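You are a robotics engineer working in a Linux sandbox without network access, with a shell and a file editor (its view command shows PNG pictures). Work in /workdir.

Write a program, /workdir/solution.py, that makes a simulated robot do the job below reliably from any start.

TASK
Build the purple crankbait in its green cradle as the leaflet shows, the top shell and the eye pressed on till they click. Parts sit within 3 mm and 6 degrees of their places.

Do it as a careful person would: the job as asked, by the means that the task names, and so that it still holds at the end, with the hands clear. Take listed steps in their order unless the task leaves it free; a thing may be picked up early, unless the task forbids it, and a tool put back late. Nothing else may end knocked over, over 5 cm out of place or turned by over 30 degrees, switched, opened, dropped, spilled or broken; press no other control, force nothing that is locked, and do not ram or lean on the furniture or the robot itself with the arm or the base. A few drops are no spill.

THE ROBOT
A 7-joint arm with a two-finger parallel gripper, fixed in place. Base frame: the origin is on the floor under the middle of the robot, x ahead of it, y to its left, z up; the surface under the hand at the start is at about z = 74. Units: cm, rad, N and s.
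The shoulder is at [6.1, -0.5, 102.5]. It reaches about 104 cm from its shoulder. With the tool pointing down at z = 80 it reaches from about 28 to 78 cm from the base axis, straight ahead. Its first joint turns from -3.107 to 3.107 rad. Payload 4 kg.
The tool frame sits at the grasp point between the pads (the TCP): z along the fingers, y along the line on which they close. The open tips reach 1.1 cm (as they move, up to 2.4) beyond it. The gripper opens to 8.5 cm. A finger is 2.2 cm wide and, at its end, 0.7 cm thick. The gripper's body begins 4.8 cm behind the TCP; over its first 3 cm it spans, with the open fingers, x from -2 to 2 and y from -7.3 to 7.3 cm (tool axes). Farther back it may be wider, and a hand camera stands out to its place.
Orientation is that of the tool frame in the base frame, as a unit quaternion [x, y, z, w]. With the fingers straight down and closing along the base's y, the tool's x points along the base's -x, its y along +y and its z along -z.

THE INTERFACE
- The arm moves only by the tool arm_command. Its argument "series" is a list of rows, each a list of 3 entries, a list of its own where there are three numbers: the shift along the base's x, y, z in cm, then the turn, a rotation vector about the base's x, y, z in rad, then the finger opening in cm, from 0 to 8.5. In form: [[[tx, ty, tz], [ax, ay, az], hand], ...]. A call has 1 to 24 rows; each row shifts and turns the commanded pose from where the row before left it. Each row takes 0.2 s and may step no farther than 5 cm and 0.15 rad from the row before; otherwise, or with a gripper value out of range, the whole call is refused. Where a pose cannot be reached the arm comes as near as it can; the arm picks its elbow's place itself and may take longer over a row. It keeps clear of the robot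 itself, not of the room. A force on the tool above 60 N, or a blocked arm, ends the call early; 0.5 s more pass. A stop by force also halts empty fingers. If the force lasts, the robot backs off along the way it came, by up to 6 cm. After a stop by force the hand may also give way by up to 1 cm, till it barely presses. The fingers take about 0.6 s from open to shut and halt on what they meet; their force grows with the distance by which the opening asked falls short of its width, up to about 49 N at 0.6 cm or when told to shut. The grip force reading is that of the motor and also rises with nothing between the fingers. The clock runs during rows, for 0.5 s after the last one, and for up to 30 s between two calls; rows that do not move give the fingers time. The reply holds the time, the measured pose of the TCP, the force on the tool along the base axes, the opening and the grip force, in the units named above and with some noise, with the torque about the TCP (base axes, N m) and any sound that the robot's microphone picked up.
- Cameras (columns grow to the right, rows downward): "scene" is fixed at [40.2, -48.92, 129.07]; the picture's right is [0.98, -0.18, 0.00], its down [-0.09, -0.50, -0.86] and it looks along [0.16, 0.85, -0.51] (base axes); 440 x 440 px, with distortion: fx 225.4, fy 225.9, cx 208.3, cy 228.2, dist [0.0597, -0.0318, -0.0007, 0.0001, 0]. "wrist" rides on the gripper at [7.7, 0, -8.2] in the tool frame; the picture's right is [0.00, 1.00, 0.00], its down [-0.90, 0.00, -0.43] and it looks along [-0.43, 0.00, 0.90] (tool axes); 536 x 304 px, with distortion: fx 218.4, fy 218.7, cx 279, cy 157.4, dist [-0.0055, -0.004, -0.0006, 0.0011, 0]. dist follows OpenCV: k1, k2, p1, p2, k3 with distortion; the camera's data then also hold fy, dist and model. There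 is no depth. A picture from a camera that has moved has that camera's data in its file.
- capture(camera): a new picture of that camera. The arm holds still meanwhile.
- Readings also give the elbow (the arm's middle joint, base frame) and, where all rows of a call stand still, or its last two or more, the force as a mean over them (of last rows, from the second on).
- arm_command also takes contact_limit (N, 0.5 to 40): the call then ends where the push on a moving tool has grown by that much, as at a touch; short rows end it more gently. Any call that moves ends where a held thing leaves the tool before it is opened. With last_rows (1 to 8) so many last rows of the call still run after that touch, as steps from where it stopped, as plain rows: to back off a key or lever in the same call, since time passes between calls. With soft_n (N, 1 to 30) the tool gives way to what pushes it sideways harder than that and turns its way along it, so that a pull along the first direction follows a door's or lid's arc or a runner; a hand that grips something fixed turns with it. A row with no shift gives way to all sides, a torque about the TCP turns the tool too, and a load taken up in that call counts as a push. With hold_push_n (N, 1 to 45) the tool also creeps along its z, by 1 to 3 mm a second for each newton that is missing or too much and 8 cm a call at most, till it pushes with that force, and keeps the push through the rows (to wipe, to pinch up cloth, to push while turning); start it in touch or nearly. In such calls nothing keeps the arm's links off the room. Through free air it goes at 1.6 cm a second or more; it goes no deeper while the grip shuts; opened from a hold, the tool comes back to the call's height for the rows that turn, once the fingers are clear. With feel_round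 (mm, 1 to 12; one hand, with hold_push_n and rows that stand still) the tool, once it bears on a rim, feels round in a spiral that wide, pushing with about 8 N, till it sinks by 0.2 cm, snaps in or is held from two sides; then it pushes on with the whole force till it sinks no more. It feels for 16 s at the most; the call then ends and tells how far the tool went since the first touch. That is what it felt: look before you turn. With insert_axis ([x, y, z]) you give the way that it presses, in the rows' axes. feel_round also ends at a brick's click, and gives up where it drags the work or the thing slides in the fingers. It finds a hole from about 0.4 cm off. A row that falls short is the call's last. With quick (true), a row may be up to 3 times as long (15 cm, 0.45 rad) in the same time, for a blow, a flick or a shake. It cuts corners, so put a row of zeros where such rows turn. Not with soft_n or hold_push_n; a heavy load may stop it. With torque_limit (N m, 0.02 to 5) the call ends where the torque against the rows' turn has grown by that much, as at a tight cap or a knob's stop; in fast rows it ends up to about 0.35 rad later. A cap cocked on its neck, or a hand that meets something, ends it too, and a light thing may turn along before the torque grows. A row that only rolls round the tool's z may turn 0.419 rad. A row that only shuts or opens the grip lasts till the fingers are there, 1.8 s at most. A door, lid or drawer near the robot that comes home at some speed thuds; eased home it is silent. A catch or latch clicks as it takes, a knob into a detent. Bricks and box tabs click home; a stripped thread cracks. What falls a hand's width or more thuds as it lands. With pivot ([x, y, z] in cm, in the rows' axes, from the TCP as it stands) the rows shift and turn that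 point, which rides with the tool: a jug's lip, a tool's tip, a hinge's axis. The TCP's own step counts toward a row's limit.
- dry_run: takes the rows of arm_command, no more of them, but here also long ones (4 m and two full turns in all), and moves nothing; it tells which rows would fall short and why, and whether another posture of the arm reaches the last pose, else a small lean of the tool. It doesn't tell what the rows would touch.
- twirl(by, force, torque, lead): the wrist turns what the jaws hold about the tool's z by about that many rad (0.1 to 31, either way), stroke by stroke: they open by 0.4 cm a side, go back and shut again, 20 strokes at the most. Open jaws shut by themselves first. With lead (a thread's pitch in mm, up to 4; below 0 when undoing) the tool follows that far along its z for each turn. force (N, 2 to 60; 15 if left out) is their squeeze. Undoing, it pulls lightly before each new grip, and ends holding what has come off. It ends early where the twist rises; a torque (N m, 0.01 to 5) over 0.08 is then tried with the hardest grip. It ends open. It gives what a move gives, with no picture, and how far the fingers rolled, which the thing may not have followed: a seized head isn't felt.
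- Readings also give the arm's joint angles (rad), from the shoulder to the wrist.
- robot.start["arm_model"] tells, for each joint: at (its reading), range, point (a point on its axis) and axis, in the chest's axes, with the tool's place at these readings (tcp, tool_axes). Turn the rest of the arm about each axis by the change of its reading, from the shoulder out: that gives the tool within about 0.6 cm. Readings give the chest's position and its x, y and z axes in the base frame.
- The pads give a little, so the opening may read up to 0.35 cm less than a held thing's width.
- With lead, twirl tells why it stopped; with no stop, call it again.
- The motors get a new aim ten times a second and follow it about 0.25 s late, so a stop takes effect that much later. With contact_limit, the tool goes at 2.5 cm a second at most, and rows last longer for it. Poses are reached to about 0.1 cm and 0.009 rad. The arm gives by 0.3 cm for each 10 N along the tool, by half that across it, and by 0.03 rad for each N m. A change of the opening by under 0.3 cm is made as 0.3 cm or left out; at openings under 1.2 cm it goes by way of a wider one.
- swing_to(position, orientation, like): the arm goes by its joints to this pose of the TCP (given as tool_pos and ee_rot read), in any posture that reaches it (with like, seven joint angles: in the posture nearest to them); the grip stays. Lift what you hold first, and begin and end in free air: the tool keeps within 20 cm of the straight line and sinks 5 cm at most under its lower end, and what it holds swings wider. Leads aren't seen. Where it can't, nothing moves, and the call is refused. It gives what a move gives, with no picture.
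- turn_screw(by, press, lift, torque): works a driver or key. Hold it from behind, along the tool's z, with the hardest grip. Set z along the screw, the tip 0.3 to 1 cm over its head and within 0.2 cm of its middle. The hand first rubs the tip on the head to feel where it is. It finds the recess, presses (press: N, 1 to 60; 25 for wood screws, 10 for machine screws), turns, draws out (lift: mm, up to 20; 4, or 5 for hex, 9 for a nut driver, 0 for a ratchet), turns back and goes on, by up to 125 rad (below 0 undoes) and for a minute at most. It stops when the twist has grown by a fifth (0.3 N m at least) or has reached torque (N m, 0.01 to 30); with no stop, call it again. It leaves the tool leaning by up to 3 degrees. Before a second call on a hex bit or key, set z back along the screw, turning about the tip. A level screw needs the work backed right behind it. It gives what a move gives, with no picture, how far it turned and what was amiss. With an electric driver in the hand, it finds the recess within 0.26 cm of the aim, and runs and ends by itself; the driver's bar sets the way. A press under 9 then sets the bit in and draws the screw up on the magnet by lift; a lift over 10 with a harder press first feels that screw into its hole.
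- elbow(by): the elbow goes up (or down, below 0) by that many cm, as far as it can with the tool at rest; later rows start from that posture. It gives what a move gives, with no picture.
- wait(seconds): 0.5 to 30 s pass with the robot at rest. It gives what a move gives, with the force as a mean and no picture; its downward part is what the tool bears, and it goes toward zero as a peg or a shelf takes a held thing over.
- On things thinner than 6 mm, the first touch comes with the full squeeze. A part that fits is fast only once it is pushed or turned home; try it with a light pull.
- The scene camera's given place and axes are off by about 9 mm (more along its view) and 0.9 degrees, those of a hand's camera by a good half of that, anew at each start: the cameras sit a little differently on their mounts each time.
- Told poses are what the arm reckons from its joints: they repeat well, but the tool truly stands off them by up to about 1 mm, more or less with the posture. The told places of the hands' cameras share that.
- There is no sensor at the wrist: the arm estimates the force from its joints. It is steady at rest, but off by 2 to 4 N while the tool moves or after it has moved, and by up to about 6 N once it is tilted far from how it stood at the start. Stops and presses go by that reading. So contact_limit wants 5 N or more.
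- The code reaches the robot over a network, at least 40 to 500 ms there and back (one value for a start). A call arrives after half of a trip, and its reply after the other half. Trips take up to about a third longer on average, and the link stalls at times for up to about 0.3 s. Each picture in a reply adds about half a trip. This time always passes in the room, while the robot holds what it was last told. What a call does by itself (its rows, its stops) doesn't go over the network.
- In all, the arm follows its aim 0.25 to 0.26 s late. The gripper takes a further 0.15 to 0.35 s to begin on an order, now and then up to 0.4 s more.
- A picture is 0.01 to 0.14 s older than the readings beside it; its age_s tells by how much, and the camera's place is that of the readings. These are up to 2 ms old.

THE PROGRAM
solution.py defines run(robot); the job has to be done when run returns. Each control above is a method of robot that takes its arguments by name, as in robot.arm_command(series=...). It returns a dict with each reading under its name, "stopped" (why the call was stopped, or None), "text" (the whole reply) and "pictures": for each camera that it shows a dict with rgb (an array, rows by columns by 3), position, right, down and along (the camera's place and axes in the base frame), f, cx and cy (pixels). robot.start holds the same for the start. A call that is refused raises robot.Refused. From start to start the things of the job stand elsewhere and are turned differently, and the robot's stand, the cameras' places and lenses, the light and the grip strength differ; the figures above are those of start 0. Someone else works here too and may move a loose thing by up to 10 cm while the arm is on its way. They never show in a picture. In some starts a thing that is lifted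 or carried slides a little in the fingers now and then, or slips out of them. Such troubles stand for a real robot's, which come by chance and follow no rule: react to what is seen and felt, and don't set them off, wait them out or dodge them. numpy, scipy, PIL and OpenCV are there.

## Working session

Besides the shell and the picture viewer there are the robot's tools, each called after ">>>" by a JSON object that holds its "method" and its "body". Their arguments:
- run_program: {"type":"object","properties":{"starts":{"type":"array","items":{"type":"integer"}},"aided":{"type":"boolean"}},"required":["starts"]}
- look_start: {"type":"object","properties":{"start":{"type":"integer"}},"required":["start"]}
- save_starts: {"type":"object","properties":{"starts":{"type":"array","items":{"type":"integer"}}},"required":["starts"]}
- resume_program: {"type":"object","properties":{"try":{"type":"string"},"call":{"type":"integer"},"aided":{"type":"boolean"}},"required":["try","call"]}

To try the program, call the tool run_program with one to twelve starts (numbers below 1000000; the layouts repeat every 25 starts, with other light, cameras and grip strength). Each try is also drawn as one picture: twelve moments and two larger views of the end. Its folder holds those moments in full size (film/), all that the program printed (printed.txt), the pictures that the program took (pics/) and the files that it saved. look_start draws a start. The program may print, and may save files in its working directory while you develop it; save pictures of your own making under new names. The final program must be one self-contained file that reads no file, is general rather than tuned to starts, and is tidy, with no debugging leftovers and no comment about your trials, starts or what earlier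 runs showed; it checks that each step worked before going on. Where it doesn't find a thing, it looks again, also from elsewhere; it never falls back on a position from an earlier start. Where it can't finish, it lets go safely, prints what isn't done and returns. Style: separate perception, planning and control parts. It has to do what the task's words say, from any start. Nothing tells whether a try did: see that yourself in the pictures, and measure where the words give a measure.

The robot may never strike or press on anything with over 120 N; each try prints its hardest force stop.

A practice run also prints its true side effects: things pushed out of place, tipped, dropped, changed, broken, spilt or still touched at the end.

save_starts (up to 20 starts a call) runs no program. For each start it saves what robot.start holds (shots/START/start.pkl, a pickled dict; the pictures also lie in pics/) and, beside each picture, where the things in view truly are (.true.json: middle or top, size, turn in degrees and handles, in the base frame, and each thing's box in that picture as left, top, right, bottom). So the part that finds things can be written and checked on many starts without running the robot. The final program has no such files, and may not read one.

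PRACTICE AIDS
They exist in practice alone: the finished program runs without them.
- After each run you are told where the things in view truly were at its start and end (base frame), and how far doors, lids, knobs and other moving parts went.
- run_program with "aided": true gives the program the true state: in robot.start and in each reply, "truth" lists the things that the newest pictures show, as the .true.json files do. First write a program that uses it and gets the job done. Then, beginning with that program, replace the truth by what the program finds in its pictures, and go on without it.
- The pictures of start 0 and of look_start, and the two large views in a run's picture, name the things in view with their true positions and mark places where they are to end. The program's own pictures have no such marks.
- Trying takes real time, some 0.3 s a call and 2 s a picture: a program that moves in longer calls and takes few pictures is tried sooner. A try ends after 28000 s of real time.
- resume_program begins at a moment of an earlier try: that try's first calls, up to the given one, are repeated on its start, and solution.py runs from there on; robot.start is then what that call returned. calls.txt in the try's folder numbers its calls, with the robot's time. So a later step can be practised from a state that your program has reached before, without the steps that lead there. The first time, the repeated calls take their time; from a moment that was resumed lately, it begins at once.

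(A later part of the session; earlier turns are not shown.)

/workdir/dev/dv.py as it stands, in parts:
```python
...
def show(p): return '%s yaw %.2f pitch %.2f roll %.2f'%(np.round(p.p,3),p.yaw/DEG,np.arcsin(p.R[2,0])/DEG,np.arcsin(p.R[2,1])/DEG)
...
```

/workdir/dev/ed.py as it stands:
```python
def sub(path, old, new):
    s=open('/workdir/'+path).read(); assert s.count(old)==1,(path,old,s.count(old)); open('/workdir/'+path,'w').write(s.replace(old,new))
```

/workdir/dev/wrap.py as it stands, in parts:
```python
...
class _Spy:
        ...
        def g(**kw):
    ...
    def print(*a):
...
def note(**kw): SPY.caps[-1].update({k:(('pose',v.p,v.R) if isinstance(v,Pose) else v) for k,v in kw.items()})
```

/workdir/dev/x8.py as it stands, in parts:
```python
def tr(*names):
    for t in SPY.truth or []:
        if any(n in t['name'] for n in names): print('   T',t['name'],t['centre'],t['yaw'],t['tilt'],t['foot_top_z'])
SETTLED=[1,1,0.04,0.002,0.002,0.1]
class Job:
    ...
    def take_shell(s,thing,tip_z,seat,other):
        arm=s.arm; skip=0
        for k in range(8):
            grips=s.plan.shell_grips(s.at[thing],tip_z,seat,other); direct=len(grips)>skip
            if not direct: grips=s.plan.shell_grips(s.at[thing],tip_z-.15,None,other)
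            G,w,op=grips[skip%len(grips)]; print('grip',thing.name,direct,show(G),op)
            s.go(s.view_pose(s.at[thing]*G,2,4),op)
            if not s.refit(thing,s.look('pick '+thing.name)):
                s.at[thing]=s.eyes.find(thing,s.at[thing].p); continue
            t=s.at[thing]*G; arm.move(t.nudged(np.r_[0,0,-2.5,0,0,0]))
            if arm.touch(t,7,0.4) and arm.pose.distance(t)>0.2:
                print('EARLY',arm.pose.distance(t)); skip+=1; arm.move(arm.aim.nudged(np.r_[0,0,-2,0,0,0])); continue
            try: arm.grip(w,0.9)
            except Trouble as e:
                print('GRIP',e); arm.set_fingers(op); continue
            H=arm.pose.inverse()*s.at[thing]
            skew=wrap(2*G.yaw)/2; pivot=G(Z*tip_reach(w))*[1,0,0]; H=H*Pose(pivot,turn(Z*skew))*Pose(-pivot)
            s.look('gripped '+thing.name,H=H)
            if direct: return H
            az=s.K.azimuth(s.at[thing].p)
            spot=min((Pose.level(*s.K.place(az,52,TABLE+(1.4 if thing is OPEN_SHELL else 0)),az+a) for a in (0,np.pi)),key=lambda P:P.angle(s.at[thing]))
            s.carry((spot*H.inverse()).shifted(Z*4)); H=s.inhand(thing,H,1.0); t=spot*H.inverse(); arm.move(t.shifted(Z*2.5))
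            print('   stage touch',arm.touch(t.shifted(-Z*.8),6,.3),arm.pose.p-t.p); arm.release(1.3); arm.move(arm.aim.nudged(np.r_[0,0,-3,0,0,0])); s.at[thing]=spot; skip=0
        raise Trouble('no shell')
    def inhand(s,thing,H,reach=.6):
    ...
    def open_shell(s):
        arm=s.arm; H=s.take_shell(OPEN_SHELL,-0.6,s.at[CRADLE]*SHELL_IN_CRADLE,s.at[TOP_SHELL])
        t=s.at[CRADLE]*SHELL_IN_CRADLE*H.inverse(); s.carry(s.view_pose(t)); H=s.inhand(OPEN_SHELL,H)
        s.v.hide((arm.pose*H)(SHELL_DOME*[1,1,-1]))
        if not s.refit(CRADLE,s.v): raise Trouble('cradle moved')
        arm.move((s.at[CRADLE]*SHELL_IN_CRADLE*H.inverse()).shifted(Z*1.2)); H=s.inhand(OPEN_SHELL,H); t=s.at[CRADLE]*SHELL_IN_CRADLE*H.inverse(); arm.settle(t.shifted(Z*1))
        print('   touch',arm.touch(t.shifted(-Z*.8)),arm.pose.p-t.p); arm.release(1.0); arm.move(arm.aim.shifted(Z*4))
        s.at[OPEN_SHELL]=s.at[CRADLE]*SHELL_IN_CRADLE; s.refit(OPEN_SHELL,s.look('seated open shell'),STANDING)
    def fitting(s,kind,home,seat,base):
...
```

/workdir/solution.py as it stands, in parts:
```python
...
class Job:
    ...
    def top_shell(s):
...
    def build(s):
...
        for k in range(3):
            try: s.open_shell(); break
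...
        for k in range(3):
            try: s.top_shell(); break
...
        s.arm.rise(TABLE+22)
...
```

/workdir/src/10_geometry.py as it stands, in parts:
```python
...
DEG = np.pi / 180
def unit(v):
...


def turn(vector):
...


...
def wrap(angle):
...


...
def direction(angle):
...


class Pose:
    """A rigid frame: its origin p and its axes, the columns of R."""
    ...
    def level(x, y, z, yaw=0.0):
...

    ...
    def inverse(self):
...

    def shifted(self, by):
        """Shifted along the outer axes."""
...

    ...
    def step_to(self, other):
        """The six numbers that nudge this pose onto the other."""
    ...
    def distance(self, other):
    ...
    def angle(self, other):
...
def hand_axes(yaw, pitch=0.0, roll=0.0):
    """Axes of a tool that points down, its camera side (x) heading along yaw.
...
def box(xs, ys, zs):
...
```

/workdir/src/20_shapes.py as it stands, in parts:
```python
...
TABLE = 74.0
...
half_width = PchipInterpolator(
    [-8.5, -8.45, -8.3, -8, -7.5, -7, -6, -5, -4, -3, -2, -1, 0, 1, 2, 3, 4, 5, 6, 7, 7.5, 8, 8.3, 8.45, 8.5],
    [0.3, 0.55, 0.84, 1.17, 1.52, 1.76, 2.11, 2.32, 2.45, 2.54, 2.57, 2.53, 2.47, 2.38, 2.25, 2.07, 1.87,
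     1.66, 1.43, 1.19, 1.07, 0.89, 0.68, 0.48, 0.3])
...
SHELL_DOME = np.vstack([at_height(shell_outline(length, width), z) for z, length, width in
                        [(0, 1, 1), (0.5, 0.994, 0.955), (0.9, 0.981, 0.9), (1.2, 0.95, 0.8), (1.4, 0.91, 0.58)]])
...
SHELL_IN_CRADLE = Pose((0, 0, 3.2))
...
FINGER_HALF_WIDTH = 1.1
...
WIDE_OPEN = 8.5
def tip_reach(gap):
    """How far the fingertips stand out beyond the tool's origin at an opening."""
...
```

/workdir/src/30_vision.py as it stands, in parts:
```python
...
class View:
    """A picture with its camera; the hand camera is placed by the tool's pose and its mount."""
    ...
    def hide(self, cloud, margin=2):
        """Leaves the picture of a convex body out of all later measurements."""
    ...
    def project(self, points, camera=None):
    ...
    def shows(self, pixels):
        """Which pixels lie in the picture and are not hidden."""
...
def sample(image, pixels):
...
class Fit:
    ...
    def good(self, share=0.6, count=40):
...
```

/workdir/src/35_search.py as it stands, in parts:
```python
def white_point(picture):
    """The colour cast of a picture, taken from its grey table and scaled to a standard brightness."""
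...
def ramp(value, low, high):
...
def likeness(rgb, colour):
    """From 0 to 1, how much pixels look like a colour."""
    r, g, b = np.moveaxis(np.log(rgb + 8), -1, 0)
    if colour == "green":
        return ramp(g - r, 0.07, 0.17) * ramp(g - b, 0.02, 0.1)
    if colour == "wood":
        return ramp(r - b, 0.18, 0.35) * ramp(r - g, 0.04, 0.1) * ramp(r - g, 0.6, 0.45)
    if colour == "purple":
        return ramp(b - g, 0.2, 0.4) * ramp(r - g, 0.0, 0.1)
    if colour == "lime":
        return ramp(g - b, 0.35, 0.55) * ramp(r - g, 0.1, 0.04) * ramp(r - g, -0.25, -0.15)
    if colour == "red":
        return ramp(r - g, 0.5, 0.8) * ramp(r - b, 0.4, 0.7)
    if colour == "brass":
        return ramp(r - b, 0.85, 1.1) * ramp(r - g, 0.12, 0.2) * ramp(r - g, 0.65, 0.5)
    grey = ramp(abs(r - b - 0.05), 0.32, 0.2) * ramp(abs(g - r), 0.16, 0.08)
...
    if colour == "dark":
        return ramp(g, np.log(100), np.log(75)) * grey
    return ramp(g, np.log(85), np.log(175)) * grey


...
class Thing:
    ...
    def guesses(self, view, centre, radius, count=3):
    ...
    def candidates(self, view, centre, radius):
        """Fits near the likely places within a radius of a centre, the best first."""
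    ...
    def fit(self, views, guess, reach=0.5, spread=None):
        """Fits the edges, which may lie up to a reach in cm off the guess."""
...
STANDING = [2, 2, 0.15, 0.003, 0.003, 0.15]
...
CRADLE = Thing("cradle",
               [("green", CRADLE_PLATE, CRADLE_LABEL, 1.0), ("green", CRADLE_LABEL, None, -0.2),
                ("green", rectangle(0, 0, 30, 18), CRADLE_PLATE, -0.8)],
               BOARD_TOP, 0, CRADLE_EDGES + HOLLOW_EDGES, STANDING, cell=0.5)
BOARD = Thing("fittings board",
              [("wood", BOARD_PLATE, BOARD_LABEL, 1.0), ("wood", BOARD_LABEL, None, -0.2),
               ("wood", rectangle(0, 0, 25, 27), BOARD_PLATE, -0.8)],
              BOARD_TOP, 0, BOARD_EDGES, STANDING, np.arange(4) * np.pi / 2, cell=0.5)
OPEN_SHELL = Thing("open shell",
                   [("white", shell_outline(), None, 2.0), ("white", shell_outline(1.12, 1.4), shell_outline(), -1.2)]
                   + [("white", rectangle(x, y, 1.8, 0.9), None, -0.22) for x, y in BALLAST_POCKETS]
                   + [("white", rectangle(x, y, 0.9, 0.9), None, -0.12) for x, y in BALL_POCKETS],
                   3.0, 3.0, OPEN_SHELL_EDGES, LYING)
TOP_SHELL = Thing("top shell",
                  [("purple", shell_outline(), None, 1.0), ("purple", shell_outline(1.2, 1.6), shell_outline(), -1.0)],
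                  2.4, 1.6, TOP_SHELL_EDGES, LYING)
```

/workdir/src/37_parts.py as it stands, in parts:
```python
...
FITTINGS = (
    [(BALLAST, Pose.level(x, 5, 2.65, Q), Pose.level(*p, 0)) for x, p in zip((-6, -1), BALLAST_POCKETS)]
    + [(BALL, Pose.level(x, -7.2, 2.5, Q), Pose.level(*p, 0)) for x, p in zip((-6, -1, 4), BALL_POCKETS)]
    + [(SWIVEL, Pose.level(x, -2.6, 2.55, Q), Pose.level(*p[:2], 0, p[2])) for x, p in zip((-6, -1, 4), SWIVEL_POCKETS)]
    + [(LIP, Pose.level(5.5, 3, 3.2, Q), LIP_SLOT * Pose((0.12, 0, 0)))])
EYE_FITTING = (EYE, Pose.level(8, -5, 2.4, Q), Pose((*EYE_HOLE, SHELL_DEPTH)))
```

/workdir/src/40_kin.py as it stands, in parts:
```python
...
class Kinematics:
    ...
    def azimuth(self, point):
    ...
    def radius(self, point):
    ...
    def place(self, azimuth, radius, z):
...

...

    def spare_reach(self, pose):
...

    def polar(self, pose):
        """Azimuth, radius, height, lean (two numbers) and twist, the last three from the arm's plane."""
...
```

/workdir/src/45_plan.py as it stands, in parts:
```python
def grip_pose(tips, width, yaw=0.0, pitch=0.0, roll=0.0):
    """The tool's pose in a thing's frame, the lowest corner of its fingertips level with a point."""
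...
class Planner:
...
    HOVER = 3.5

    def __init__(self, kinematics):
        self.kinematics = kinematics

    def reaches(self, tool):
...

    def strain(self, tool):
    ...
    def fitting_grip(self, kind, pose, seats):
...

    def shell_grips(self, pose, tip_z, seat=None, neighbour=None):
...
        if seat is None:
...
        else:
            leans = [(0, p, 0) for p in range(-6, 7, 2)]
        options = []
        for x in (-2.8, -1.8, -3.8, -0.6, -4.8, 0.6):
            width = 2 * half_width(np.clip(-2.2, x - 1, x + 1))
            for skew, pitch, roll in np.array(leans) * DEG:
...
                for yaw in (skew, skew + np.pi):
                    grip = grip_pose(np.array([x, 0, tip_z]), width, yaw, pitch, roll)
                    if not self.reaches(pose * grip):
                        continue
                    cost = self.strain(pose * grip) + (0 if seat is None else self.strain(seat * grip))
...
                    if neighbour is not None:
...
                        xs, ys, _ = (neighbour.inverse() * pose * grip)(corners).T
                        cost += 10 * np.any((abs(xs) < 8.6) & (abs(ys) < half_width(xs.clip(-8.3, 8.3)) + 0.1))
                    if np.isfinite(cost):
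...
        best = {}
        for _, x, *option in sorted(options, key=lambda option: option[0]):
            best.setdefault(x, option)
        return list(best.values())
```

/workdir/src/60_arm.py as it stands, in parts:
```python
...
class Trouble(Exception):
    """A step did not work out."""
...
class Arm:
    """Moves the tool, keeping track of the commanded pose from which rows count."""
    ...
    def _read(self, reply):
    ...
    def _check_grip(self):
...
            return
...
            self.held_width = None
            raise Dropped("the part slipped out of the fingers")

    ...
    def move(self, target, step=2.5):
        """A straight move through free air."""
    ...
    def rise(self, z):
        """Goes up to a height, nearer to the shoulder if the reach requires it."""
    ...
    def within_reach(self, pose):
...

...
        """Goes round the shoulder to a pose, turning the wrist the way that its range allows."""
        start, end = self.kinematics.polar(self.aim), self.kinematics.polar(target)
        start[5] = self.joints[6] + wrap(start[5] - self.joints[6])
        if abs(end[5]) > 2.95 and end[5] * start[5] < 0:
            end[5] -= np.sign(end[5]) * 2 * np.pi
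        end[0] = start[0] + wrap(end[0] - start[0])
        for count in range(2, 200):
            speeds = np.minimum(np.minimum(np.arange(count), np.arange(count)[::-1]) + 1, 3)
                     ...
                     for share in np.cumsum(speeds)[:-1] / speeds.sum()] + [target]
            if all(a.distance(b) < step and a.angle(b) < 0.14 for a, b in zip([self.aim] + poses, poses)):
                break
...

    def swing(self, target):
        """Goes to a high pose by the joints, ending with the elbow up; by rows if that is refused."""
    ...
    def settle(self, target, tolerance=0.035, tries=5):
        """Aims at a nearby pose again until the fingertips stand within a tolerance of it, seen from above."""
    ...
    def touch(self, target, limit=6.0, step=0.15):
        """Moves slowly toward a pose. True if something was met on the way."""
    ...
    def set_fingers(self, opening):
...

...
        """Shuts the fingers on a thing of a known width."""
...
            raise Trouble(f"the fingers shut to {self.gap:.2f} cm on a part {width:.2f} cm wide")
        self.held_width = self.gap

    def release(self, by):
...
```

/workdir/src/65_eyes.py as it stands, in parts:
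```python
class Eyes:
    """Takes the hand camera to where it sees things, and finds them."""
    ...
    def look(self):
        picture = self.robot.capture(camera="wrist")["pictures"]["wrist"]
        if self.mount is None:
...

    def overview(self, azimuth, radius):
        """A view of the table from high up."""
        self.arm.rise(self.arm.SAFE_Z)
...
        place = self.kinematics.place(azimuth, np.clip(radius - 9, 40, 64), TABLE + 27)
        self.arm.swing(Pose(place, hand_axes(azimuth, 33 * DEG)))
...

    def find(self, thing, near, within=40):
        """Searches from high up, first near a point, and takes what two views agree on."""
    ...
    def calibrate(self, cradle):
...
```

View /tmp/v/a.png

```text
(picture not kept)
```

```bash
cd /workdir && python - <<'E'
exec(open('dev/ed.py').read())
sub('src/40_kin.py','''    def spare_reach(self, pose):
        """How much farther from the shoulder the wrist could be."""
        return self.upper + self.fore - np.linalg.norm(pose.p - self.hand * pose.R[:, 2] - self.shoulder)
''','''    def stretch(self, pose):
        """How far the wrist is from the shoulder."""
        return np.linalg.norm(pose.p - self.hand * pose.R[:, 2] - self.shoulder)

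    def spare_reach(self, pose):
        return self.upper + self.fore - self.stretch(pose)
''')
sub('src/60_arm.py','''        if self.held_width is not None and self.gap < self.opening + 0.4 * (self.held_width - self.opening):
''','''        if self.held_width is None:
            return
        if self.gap < self.opening + 0.4 * (self.held_width - self.opening) or "left the tool" in str(self.stopped):
''')
sub('src/60_arm.py','def travel(self, target):','def travel(self, target, step=3.5):')
sub('src/60_arm.py','a.distance(b) < 3.5 and','a.distance(b) < step and')
sub('src/60_arm.py','''    def grip(self, width, squeeze):
        """Shuts the fingers on a thing of a known width."""
        self.set_fingers(width - squeeze)
        if abs(self.gap - width) > 0.12 + 0.06 * width:
''','''    def grip(self, width):
        """Shuts the fingers on a thing of a known width."""
        self.set_fingers(width - 0.25 - 0.15 * width)
        if abs(self.gap - width) > 0.09 + 0.11 * width:
''')
sub('src/65_eyes.py','''        self.arm.opening = WIDE_OPEN
''','''        if self.arm.held_width is None and self.arm.opening < WIDE_OPEN:
            self.arm.set_fingers(WIDE_OPEN)
''')
sub('src/35_search.py','''    if colour == "dark":
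''','''    if colour == "table":
        return ramp(abs(g - np.log(110)), 0.55, 0.45) * grey
    if colour == "dark":
''')
s=open('src/45_plan.py').read()
s=s[:s.index('    def shell_grips')]
s=s.replace('''    SPARE_REACH = 1.2
''','''    SPARE_REACH = 0.8
    LEAST_STRETCH = 33
''').replace('''        return min(self.kinematics.spare_reach(tool.shifted(z * Z)) for z in (0, self.HOVER)) > self.SPARE_REACH
''','''        spare = min(self.kinematics.spare_reach(tool.shifted(z * Z)) for z in (0, self.HOVER))
        return spare > self.SPARE_REACH and self.kinematics.stretch(tool) > self.LEAST_STRETCH
''')
s+='''    def shell_grips(self, pose, tip_z, seat=None, neighbour=None):
        """(grip, width, span) for a shell, the best first: upright ones that also reach a seat, else any."""
        if seat is None:
            leans = [(s, p, r) for s in range(-35, 36, 7) for p in range(-25, 51, 5) for r in (-6, -3, 0, 3, 6)]
        else:
            leans = [(0, p, 0) for p in range(-6, 7, 2)]
        options = []
        for x in (-2.8, -1.8, -3.8, -0.6, -4.8, 0.6):
            width = 2 * half_width(np.clip(-2.2, x - 1, x + 1))
            for skew, pitch, roll in np.array(leans) * DEG:
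                span = width / np.cos(skew) + 2 * FINGER_HALF_WIDTH * abs(np.tan(skew))
                for yaw in (skew, skew + np.pi):
                    grip = grip_pose(np.array([x, 0, tip_z]), width, yaw, pitch, roll)
                    if not self.reaches(pose * grip):
                        continue
                    cost = self.strain(pose * grip) + (0 if seat is None else self.strain(seat * grip))
                    cost += 0.3 * (x + 2.6) ** 2 + 5 * pitch ** 2 + abs(pitch) + 15 * skew ** 2 + 200 * roll ** 2
                    if neighbour is not None:
                        corners = box((-1.1, 0, 1.1), np.outer((-1, 1), (span / 2 + 0.3, span / 2 + 1.2)).ravel(), (tip_reach(width),))
                        xs, ys, _ = (neighbour.inverse() * pose * grip)(corners).T
                        cost += 10 * np.any((abs(xs) < 8.6) & (abs(ys) < half_width(xs.clip(-8.3, 8.3)) + 0.1))
                    if np.isfinite(cost):
                        options.append((cost, x, grip, width, span))
        best = {}
        for _, x, *option in sorted(options, key=lambda option: option[0]):
            best.setdefault(x, option)
        return list(best.values())
'''
open('src/45_plan.py','w').write(s)
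E
cat > dev/x10.py <<'E'
def tr(*names):
    for t in SPY.truth or []:
        if any(n in t['name'] for n in names): print('   T',t['name'],t['centre'],t['yaw'],t['tilt'],t['foot_top_z'])
SETTLED=[1,1,0.04,0.002,0.002,0.1]
class Job:
    def __init__(s,robot):
        s.robot=robot; s.arm=Arm(robot); s.eyes=Eyes(robot,s.arm); s.K=s.arm.kinematics; s.plan=Planner(s.K); s.at={}
        s.rng=np.random.default_rng(int(robot.start['pictures']['scene']['rgb'].sum()))
    def look(s,tag,**kw):
        v=s.eyes.look(); s.tag(tag,**kw); return v
    def tag(s,tag,**kw): note(tag=tag,mount=s.eyes.mount,white=s.eyes.white,**{k.name:v for k,v in s.at.items()},**kw)
    def view_pose(s,t,back=2.0,up=3.5):
        return s.arm.within_reach(t.shifted(Z*up-back*direction(t.yaw)))
    def go(s,t,opening):
        s.arm.rise(s.arm.SAFE_Z); s.arm.swing(s.arm.within_reach(t.shifted(Z*(s.arm.SAFE_Z-t.p[2])))); s.arm.opening=min(opening,8.5); s.arm.move(t)
    def survey(s):
        K=s.K; p=s.robot.start['pictures']['scene']; g=CRADLE.guesses(View(p,white_point(p)),(35,0),80)[0][1]
        v=s.eyes.overview(K.azimuth(g.p),K.radius(g.p)); f=s.eyes.calibrate(CRADLE.candidates(v,g.p,25)[0].pose); s.at[CRADLE]=cr=f.pose
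        az=K.azimuth(cr.p)
        s.at[BOARD]=s.eyes.find(BOARD,K.place(az-.45,62,74),25)
        s.at[TOP_SHELL]=s.eyes.find(TOP_SHELL,K.place(az+.48,K.radius(cr.p)+10,74))
        s.at[OPEN_SHELL]=s.eyes.find(OPEN_SHELL,K.place(az+.52,K.radius(cr.p)+10,74))
    def refit(s,thing,v,spread=None):
        f=thing.fit([v],s.at[thing],0.6,spread); print('   fit',thing.name,s.at[thing].step_to(f.pose),round(f.share,2),f.count)
        if f.good(0.6,25): s.at[thing]=f.pose; note(fit=f.pose); return True
        print('LOST',thing.name); return False
    CZ=TABLE+9
    def lift(s): s.arm.move(s.arm.within_reach(s.arm.aim.shifted(Z*1.5)),0.5)
    def carry(s,t):
        z=s.CZ; s.arm.rise(z)
        s.arm.travel(s.arm.within_reach(t.shifted(Z*max(0,z-t.p[2]))),2.0); s.arm.move(t)
    def bare(s,v,P):
        px=v.project(P(box(np.arange(-10.5,10.6,.5),np.arange(-5.5,5.6,.5),(0,))))[None]
        return np.mean(v.shows(px)*(likeness(sample(v.rgb,px),'table')>.5))
    def take_shell(s,thing,tips,seat,other):
        arm=s.arm; K=s.K; skip=0; ground=None
        for k in range(10):
            grips=s.plan.shell_grips(s.at[thing],tips[0],seat,other)[:3]; direct=len(grips)>skip
            if not direct:
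                grips+=s.plan.shell_grips(s.at[thing],tips[1],None,other)
                if ground is None:
                    az=K.azimuth(s.at[thing].p); arm.rise(arm.SAFE_Z); arm.set_fingers(8.5); arm.swing(Pose(K.place(az,45,TABLE+25),hand_axes(az,15*DEG))); ground=s.look('ground')
            G,w,span=grips[skip%len(grips)]; print('grip',thing.name,direct,show(G),span)
            s.go(s.view_pose(s.at[thing]*G,2,4),span+.7); old=s.at[thing]
            if not s.refit(thing,s.look('pick '+thing.name)):
                s.at[thing]=s.eyes.find(thing,s.at[thing].p); continue
            t=s.at[thing]*G; arm.move(arm.within_reach(t.shifted(Z*2.2)))
            for margin in (.7,.2):
                if margin<.7: arm.move(arm.aim.shifted(Z*.4)); arm.set_fingers(span+margin)
                arm.touch(t,6,0.3); high=(s.at[thing].inverse()*arm.pose)(box((-1.1,1.1),(0,),(tip_reach(arm.gap),)))[:,2].min()
                ok=high<tips[2]; print('   tips',round(high,2),arm.pose.p-t.p,bool(arm.stopped))
                if ok: break
            try:
                if not ok: raise Trouble('blocked')
                arm.grip(w)
            except Trouble as e:
                print('GRIP',e); skip+=1; arm.set_fingers(span+.5); arm.move(arm.within_reach(arm.aim.shifted(Z*3))); continue
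            H=arm.pose.inverse()*s.at[thing]; s.lift(); v=s.look('gripped '+thing.name,H=H)
            skew=wrap(2*G.yaw)/2; pivot=G(Z*tip_reach(w))*[1,0,0]
            f=max((thing.fit([v],arm.pose*H*Pose(pivot,turn(Z*skew*a))*Pose(-pivot),.8,[.5,.3,.4,.1,.1,.15]) for a in (0,.5,1)),key=lambda f:f.share)
            H2=arm.pose.inverse()*f.pose; print('   held',arm.gap,H.step_to(H2),round(f.share,2)); H=H2
            if direct: return H
            z=TABLE+(1.4 if thing is OPEN_SHELL else 0)
            spots=[Pose.level(*K.place(az+da,r,TABLE),az+a) for da in np.arange(-.3,.31,.1) for r in range(42,66,4) for a in np.arange(12)*np.pi/6]
            tool=lambda P:P.shifted(Z*(z-TABLE))*H.inverse()
            spot=min(spots,key=lambda P:s.plan.strain(tool(P))+.3*P.angle(s.at[thing])+.02*P.distance(s.at[thing])+100*(1-s.bare(ground,P)))
            print('   spot',show(spot),s.bare(ground,spot),K.radius(spot.p))
            s.carry(tool(spot).shifted(Z*4)); H=s.inhand(thing,H,1.0); t=tool(spot); arm.move(t.shifted(Z*2))
            print('   stage touch',arm.touch(t.shifted(-Z*.8),6,.3),arm.pose.p-t.p); arm.release(1.3); arm.move(arm.aim.shifted(Z*3)); s.at[thing]=t*H; skip=0
        raise Trouble('no shell')
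    def inhand(s,thing,H,reach=.6):
        v=s.look('hand '+thing.name,H=H); f=thing.fit([v],s.arm.pose*H,reach,[.5,.2,.3,.03,.1,.1]); H2=s.arm.pose.inverse()*f.pose
        print('   inhand',H.step_to(H2),round(f.share,2),f.count); s.v=v; note(H2=H2); return H2
    def open_shell(s):
        arm=s.arm; H=s.take_shell(OPEN_SHELL,(-0.6,-1.0,-0.1),s.at[CRADLE]*SHELL_IN_CRADLE,s.at[TOP_SHELL])
        t=s.at[CRADLE]*SHELL_IN_CRADLE*H.inverse(); s.carry(s.view_pose(t)); H=s.inhand(OPEN_SHELL,H)
        s.v.hide((arm.pose*H)(SHELL_DOME*[1,1,-1]))
        if not s.refit(CRADLE,s.v): raise Trouble('cradle moved')
        arm.move((s.at[CRADLE]*SHELL_IN_CRADLE*H.inverse()).shifted(Z*1.2)); H=s.inhand(OPEN_SHELL,H); t=s.at[CRADLE]*SHELL_IN_CRADLE*H.inverse(); arm.settle(t.shifted(Z*1))
        print('   touch',arm.touch(t.shifted(-Z*.8)),arm.pose.p-t.p); arm.release(1.0); arm.move(arm.aim.shifted(Z*4))
        s.at[OPEN_SHELL]=s.at[CRADLE]*SHELL_IN_CRADLE; s.refit(OPEN_SHELL,s.look('seated open shell'),STANDING)
    def toss(s,kind,home,seat):
        arm=s.arm; K=s.K; base=OPEN_SHELL
        G,i=s.plan.fitting_grip(kind,s.at[BOARD]*home,[s.at[base]*seat])
        s.go(s.view_pose(s.at[BOARD]*home*G,2,4),kind.width+1.3); s.refit(BOARD,s.look('pick '+kind.name,home=home))
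        t=s.at[BOARD]*home*G; arm.move(t.shifted(Z*3.2)); arm.settle(t); arm.grip(kind.width); s.lift(); arm.rise(s.CZ)
        d=((s.at[base]*seat).p-arm.pose.p)*[1,1,0]; frac=np.clip(s.rng.uniform(-.15,1.2),0,1); v=s.rng.choice([1.0,2.0])
        n=min(20,int(np.linalg.norm(d)*frac/v)); arm.move(arm.within_reach(arm.aim.shifted(d*frac-unit(d)*v*n))); arm.held_width=None
        rows=[[(unit(d)*v).tolist(),[0,0,0],arm.opening if k<n-3 or frac==1 else kind.width+.5] for k in range(n)]+[[[0,0,0],[0,0,0],kind.width+.5]]*3
        arm._read(s.robot.arm_command(series=rows)); arm.aim=arm.pose; arm.opening=kind.width+.5; p=arm.pose.p
        print('TOSS',kind.name,round(frac,2),v*5,p)
        s.eyes.overview(K.azimuth(p),K.radius(p)); s.tag('over '+kind.name); name=kind.name.split()[0]; tr(name)
        s.robot.wait(seconds=8); s.look('over '+kind.name); tr(name)
        homes=[(s.at[BOARD]*h).p for k,h,_ in FITTINGS]+s.seen
        c=[np.array(t['centre']) for t in SPY.truth if name in t['name'] and min(np.linalg.norm(h-t['centre']) for h in homes)>1.1]
        if not c: print('GONE',kind.name); return
        c=c[0]; s.seen.append(c); print('LIES',kind.name,c,'run',round(np.linalg.norm((c-p)[:2]),1))
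        for tw in (-1,1):
            az=K.azimuth(c); s.go(arm.within_reach(Pose(np.r_[c[:2],TABLE+8.5]-3*direction(az+tw),hand_axes(az+tw))),8.5); s.look('near '+kind.name)
    def top_shell(s):
        arm=s.arm; H=s.take_shell(TOP_SHELL,(0.0,-0.4,0.5),s.at[OPEN_SHELL],None); print('TOP HELD'); arm.touch(arm.aim.shifted(-2*Z)); arm.release(1)
    def build(s):
        s.survey(); s.seen=[]
        for k in range(3):
            try: s.open_shell(); break
            except Dropped as e: print('DROPPED open'); s.at[OPEN_SHELL]=s.eyes.find(OPEN_SHELL,s.at[CRADLE].p)
        for kind,home,seat in FITTINGS+[EYE_FITTING]:
            try: s.toss(kind,home,seat)
            except Trouble as e: print('TROUBLE',e); s.arm.held_width=None; s.arm.set_fingers(3); s.arm.rise(TABLE+12)
        for k in range(3):
            try: s.top_shell(); break
            except Dropped as e: print('DROPPED top'); s.at[TOP_SHELL]=s.eyes.find(TOP_SHELL,s.at[TOP_SHELL].p)
        s.arm.rise(TABLE+22)
def run(robot): Job(robot).build()
E
dev/mk.sh dev/x10.py
```

```text
(no output)
```

>>> {"method": "run_program", "body": {"starts": [0,5,6,7,9,12,13,17], "aided": true}}

```text
start 0: the program ran to its end; ended at 755 s after 361 calls; force stops 0; side effects: none; picture: runs/014_start0/film.png
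truly, at the start (base frame, cm): lure cradle middle [65.6, 19.2, 75.2], turned -175.0 degrees; open lure shell middle [66.6, 52.0, 76.7], turned 83.0 degrees; rattle ball middle [60.6, -2.6, 76.5], turned -4.0 degrees; rattle ball middle [60.3, -7.6, 76.5], turned -4.0 degrees; rattle ball middle [59.9, -12.6, 76.5], turned -4.0 degrees; lead ballast middle [72.8, -3.4, 76.7], turned -4.0 degrees; lead ballast middle [72.4, -8.4, 76.7], turned -4.0 degrees; brass swivel middle [66.1, -2.9, 76.5], turned -4.0 degrees; brass swivel middle [65.8, -7.9, 76.5], turned -4.0 degrees; brass swivel middle [65.5, -12.9, 76.5], turned -4.0 degrees; diving lip middle [73.2, -14.9, 77.2], turned -4.0 degrees; top lure shell middle [74.8, 57.0, 75.9], turned 97.0 degrees; crankbait eye middle [61.9, -16.7, 76.3], turned -94.0 degrees
truly, at the end (base frame, cm): lure cradle middle [65.6, 19.2, 75.2], turned -175.0 degrees; open lure shell middle [65.7, 19.3, 76.7], turned -175.0 degrees; lead ballast middle [72.7, -3.3, 76.7], turned -4.0 degrees; brass swivel middle [60.9, 13.5, 75.7], turned -9.0 degrees; diving lip middle [74.6, -6.8, 75.3], turned 1.0 degrees; top lure shell middle [47.8, 34.3, 74.7], turned 70.0 degrees; shell board middle [73.5, 46.8, 75.3], turned -87.0 degrees

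start 5: the program ran to its end; ended at 646 s after 352 calls; force stops 0; side effects: none; picture: runs/014_start5/film.png
truly, at the start (base frame, cm): lure cradle middle [42.4, -49.1, 75.2], turned -31.0 degrees; open lure shell middle [78.3, -30.1, 76.7], turned -144.0 degrees; rattle ball middle [17.1, -65.6, 76.5], turned -29.0 degrees; lead ballast middle [32.6, -62.7, 76.7], turned -29.0 degrees; lead ballast middle [30.2, -67.1, 76.7], turned -29.0 degrees; brass swivel middle [26.7, -59.5, 76.5], turned -29.0 degrees; brass swivel middle [24.3, -63.9, 76.5], turned -29.0 degrees; brass swivel middle [21.9, -68.2, 76.5], turned -29.0 degrees; diving lip middle [28.1, -73.3, 77.2], turned -29.0 degrees; top lure shell middle [81.9, -37.6, 76.5], turned -149.0 degrees; crankbait eye middle [17.1, -70.1, 76.3], turned -119.0 degrees; shell board middle [81.0, -33.8, 75.3], turned -144.0 degrees
truly, at the end (base frame, cm): lure cradle middle [42.4, -49.1, 75.2], turned -31.0 degrees; open lure shell middle [42.5, -49.2, 76.7], turned -31.0 degrees; rattle ball middle [69.0, 8.7, 74.6], turned -146.0 degrees; lead ballast middle [33.7, -57.3, 74.6], turned 48.0 degrees; lead ballast middle [33.2, -67.6, 75.8], turned -80.0 degrees; brass swivel middle [27.8, -61.0, 75.6], turned -33.0 degrees; diving lip middle [35.1, -53.3, 75.1], turned -78.0 degrees; top lure shell middle [62.1, -14.9, 74.7], turned -147.0 degrees; crankbait eye middle [21.9, -54.9, 75.7], turned -171.0 degrees; shell board middle [81.0, -33.8, 75.3], turned -144.0 degrees

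start 6: the program ran to its end; ended at 591 s after 320 calls; force stops 0; side effects: none; picture: runs/014_start6/film.png
truly, at the start (base frame, cm): lure cradle middle [35.8, 58.8, 75.2], turned -122.0 degrees; open lure shell middle [6.9, 75.6, 76.2], turned -52.0 degrees; rattle ball middle [48.8, 38.8, 76.5], turned 32.0 degrees; rattle ball middle [51.5, 34.5, 76.5], turned 32.0 degrees; rattle ball middle [54.2, 30.3, 76.5], turned 32.0 degrees; lead ballast middle [59.1, 45.3, 76.7], turned 32.0 degrees; lead ballast middle [61.8, 41.1, 76.7], turned 32.0 degrees; brass swivel middle [53.5, 41.7, 76.5], turned 32.0 degrees; brass swivel middle [56.1, 37.5, 76.5], turned 32.0 degrees; brass swivel middle [58.8, 33.3, 76.5], turned 32.0 degrees; diving lip middle [66.3, 36.2, 77.2], turned 32.0 degrees; top lure shell middle [20.9, 78.4, 76.5], turned -34.0 degrees; crankbait eye middle [58.2, 28.1, 76.3], turned -58.0 degrees; fittings board middle [58.1, 37.5, 75.2], turned -58.0 degrees
truly, at the end (base frame, cm): lure cradle middle [35.8, 58.8, 75.2], turned -122.0 degrees; open lure shell middle [35.8, 58.9, 76.8], turned -122.0 degrees; rattle ball middle [45.5, 45.1, 74.6], turned 32.0 degrees; brass swivel middle [23.4, 54.4, 74.4], turned -121.0 degrees; diving lip middle [43.4, 59.8, 75.3], turned 42.0 degrees; top lure shell middle [5.3, 58.1, 74.7], turned -42.0 degrees; shell board middle [18.1, 74.3, 75.3], turned -34.0 degrees

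start 7: the program ran to its end; ended at 692 s after 326 calls; force stops 0; side effects: none; picture: runs/014_start7/film.png
truly, at the start (base frame, cm): lure cradle middle [67.4, 9.0, 75.2], turned -175.0 degrees; open lure shell middle [64.1, 38.8, 76.6], turned 146.0 degrees; rattle ball middle [62.5, -6.2, 76.5], turned -4.0 degrees; rattle ball middle [62.1, -11.1, 76.5], turned -4.0 degrees; rattle ball middle [61.7, -16.1, 76.5], turned -4.0 degrees; lead ballast middle [74.7, -7.1, 76.7], turned -4.0 degrees; lead ballast middle [74.3, -12.1, 76.7], turned -4.0 degrees; brass swivel middle [68.0, -6.6, 76.5], turned -4.0 degrees; brass swivel middle [67.6, -11.6, 76.5], turned -4.0 degrees; brass swivel middle [67.2, -16.5, 76.5], turned -4.0 degrees; diving lip middle [75.0, -18.6, 77.2], turned -4.0 degrees; top lure shell middle [74.7, 47.3, 76.5], turned -58.0 degrees; crankbait eye middle [63.6, -20.3, 76.3], turned -94.0 degrees; fittings board middle [69.2, -12.7, 75.2], turned -94.0 degrees
truly, at the end (base frame, cm): lure cradle middle [67.4, 9.0, 75.2], turned -175.0 degrees; open lure shell middle [67.5, 9.0, 76.7], turned -175.0 degrees; rattle ball middle [62.5, -6.0, 76.5], turned -4.0 degrees; rattle ball middle [64.2, -5.5, 75.8], turned -4.0 degrees; rattle ball middle [41.4, 13.4, 74.6], turned 63.0 degrees; lead ballast middle [73.6, -2.2, 74.6], turned -4.0 degrees; lead ballast middle [66.1, 10.0, 77.2], turned 3.0 degrees; brass swivel middle [70.5, 0.5, 74.4], turned -7.0 degrees; brass swivel middle [65.0, -4.6, 75.7], turned -172.0 degrees; diving lip middle [75.6, -18.6, 77.2], turned -5.0 degrees; top lure shell middle [53.7, 33.0, 74.7], turned -56.0 degrees; shell board middle [70.4, 44.7, 75.3], turned -58.0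 degrees

start 9: the program ran to its end; ended at 544 s after 307 calls; force stops 0; side effects: none; picture: runs/014_start9/film.png
truly, at the start (base frame, cm): lure cradle middle [64.7, -1.9, 75.2], turned 82.0 degrees; open lure shell middle [48.0, 18.2, 76.1], turned 163.0 degrees; rattle ball middle [52.2, -23.2, 76.5], turned -15.0 degrees; rattle ball middle [50.9, -28.0, 76.5], turned -15.0 degrees; rattle ball middle [49.6, -32.9, 76.5], turned -15.0 degrees; lead ballast middle [64.0, -26.4, 76.7], turned -15.0 degrees; lead ballast middle [62.7, -31.2, 76.7], turned -15.0 degrees; brass swivel middle [57.6, -24.6, 76.5], turned -15.0 degrees; brass swivel middle [56.3, -29.5, 76.5], turned -15.0 degrees; brass swivel middle [55.0, -34.3, 76.5], turned -15.0 degrees; diving lip middle [62.2, -37.8, 77.2], turned -15.0 degrees; top lure shell middle [62.5, 24.6, 76.5], turned 92.0 degrees; shell board middle [56.1, 25.9, 75.3], turned -91.0 degrees
truly, at the end (base frame, cm): lure cradle middle [64.7, -1.9, 75.2], turned 82.0 degrees; open lure shell middle [64.8, -2.0, 76.7], turned 82.0 degrees; rattle ball middle [39.4, -61.2, 74.6], turned 16.0 degrees; lead ballast middle [64.7, -13.7, 75.8], turned -14.0 degrees; lead ballast middle [70.1, -4.9, 76.2], turned -138.0 degrees; brass swivel middle [59.1, -25.0, 75.6], turned -24.0 degrees; brass swivel middle [61.5, -17.3, 74.4], turned -12.0 degrees; brass swivel middle [60.2, -7.7, 76.4], turned 22.0 degrees; diving lip middle [65.4, -6.3, 77.4], turned -15.0 degrees; top lure shell middle [62.7, 24.6, 76.5], turned 93.0 degrees; shell board middle [56.2, 25.9, 75.3], turned -91.0 degrees; crankbait leaflet middle [85.1, -0.5, 87.3], turned -92.0 degrees

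start 12: the program ran to its end; ended at 700 s after 367 calls; force stops 0; side effects: none; picture: runs/014_start12/film.png
truly, at the start (base frame, cm): lure cradle middle [34.7, -56.1, 75.2], turned -82.0 degrees; open lure shell middle [68.7, -53.9, 76.5], turned -19.0 degrees; rattle ball middle [13.8, -56.6, 76.5], turned -89.0 degrees; rattle ball middle [8.8, -56.7, 76.5], turned -89.0 degrees; rattle ball middle [3.8, -56.7, 76.5], turned -89.0 degrees; lead ballast middle [14.0, -68.8, 76.7], turned -89.0 degrees; lead ballast middle [9.0, -68.8, 76.7], turned -89.0 degrees; brass swivel middle [13.9, -62.1, 76.5], turned -89.0 degrees; brass swivel middle [8.9, -62.2, 76.5], turned -89.0 degrees; brass swivel middle [3.9, -62.3, 76.5], turned -89.0 degrees; diving lip middle [2.5, -70.2, 77.2], turned -89.0 degrees; top lure shell middle [65.2, -68.0, 76.4], turned -51.0 degrees; crankbait eye middle [-0.2, -59.0, 76.3], turned -179.0 degrees; fittings board middle [7.9, -63.9, 75.2], turned -179.0 degrees
truly, at the end (base frame, cm): lure cradle middle [34.7, -56.1, 75.2], turned -82.0 degrees; open lure shell middle [34.7, -56.2, 76.7], turned -83.0 degrees; rattle ball middle [12.2, -56.0, 75.8], turned -99.0 degrees; rattle ball middle [35.8, -56.7, 77.2], turned -93.0 degrees; lead ballast middle [24.2, -57.7, 74.6], turned -87.0 degrees; brass swivel middle [25.9, -56.8, 74.4], turned 136.0 degrees; diving lip middle [6.6, -67.8, 75.9], turned -63.0 degrees; top lure shell middle [48.6, -32.8, 74.7], turned -40.0 degrees; crankbait eye middle [21.4, -54.1, 74.4], turned -136.0 degrees; shell board middle [62.3, -60.5, 75.3], turned 153.0 degrees

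start 13: the program ran to its end; ended at 683 s after 338 calls; force stops 0; side effects: none; picture: runs/014_start13/film.png
truly, at the start (base frame, cm): lure cradle middle [38.5, 57.3, 75.2], turned 126.0 degrees; open lure shell middle [8.7, 81.9, 76.6], turned 70.0 degrees; rattle ball middle [48.2, 38.8, 76.5], turned 36.0 degrees; rattle ball middle [51.1, 34.8, 76.5], turned 36.0 degrees; rattle ball middle [54.1, 30.7, 76.5], turned 36.0 degrees; lead ballast middle [58.1, 45.9, 76.7], turned 36.0 degrees; lead ballast middle [61.1, 41.9, 76.7], turned 36.0 degrees; brass swivel middle [52.7, 42.0, 76.5], turned 36.0 degrees; brass swivel middle [55.6, 38.0, 76.5], turned 36.0 degrees; brass swivel middle [58.6, 33.9, 76.5], turned 36.0 degrees; diving lip middle [65.8, 37.3, 77.2], turned 36.0 degrees; top lure shell middle [22.5, 83.5, 76.5], turned -71.0 degrees; crankbait eye middle [58.2, 28.7, 76.3], turned -54.0 degrees; fittings board middle [57.6, 38.1, 75.2], turned -54.0 degrees
truly, at the end (base frame, cm): lure cradle middle [38.5, 57.3, 75.2], turned 126.0 degrees; open lure shell middle [38.5, 57.4, 76.8], turned 126.0 degrees; rattle ball middle [39.6, 54.0, 77.2], turned 36.0 degrees; rattle ball middle [38.5, 55.5, 77.2], turned 36.0 degrees; lead ballast middle [58.0, 45.9, 76.7], turned 36.0 degrees; lead ballast middle [64.4, 37.9, 75.8], turned 44.0 degrees; brass swivel middle [51.9, 42.5, 75.6], turned 33.0 degrees; brass swivel middle [54.5, 39.8, 75.6], turned 36.0 degrees; diving lip middle [41.9, 52.7, 79.2], turned 36.0 degrees; top lure shell middle [16.5, 53.1, 74.7], turned -72.0 degrees; shell board middle [17.8, 81.9, 75.3], turned -71.0 degrees

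start 17: the program ran to its end; ended at 607 s after 324 calls; force stops 0; side effects: none; picture: runs/014_start17/film.png
truly, at the start (base frame, cm): lure cradle middle [27.9, -61.4, 75.2], turned -88.0 degrees; open lure shell middle [58.6, -50.7, 76.4], turned 141.0 degrees; lead ballast middle [14.4, -68.2, 76.7], turned -93.0 degrees; lead ballast middle [9.4, -68.0, 76.7], turned -93.0 degrees; brass swivel middle [4.7, -61.1, 76.5], turned -93.0 degrees; diving lip middle [2.8, -68.9, 77.2], turned -93.0 degrees; top lure shell middle [59.2, -66.4, 76.5], turned -174.0 degrees
truly, at the end (base frame, cm): lure cradle middle [27.9, -61.4, 75.2], turned -88.0 degrees; open lure shell middle [27.9, -61.3, 76.7], turned -87.0 degrees; lead ballast middle [2.8, -80.0, 74.6], turned 3.0 degrees; diving lip middle [17.8, -60.7, 77.2], turned -93.0 degrees; top lure shell middle [50.6, -37.2, 74.7], turned -171.0 degrees; shell board middle [56.4, -60.4, 75.3], turned -173.0 degrees
```

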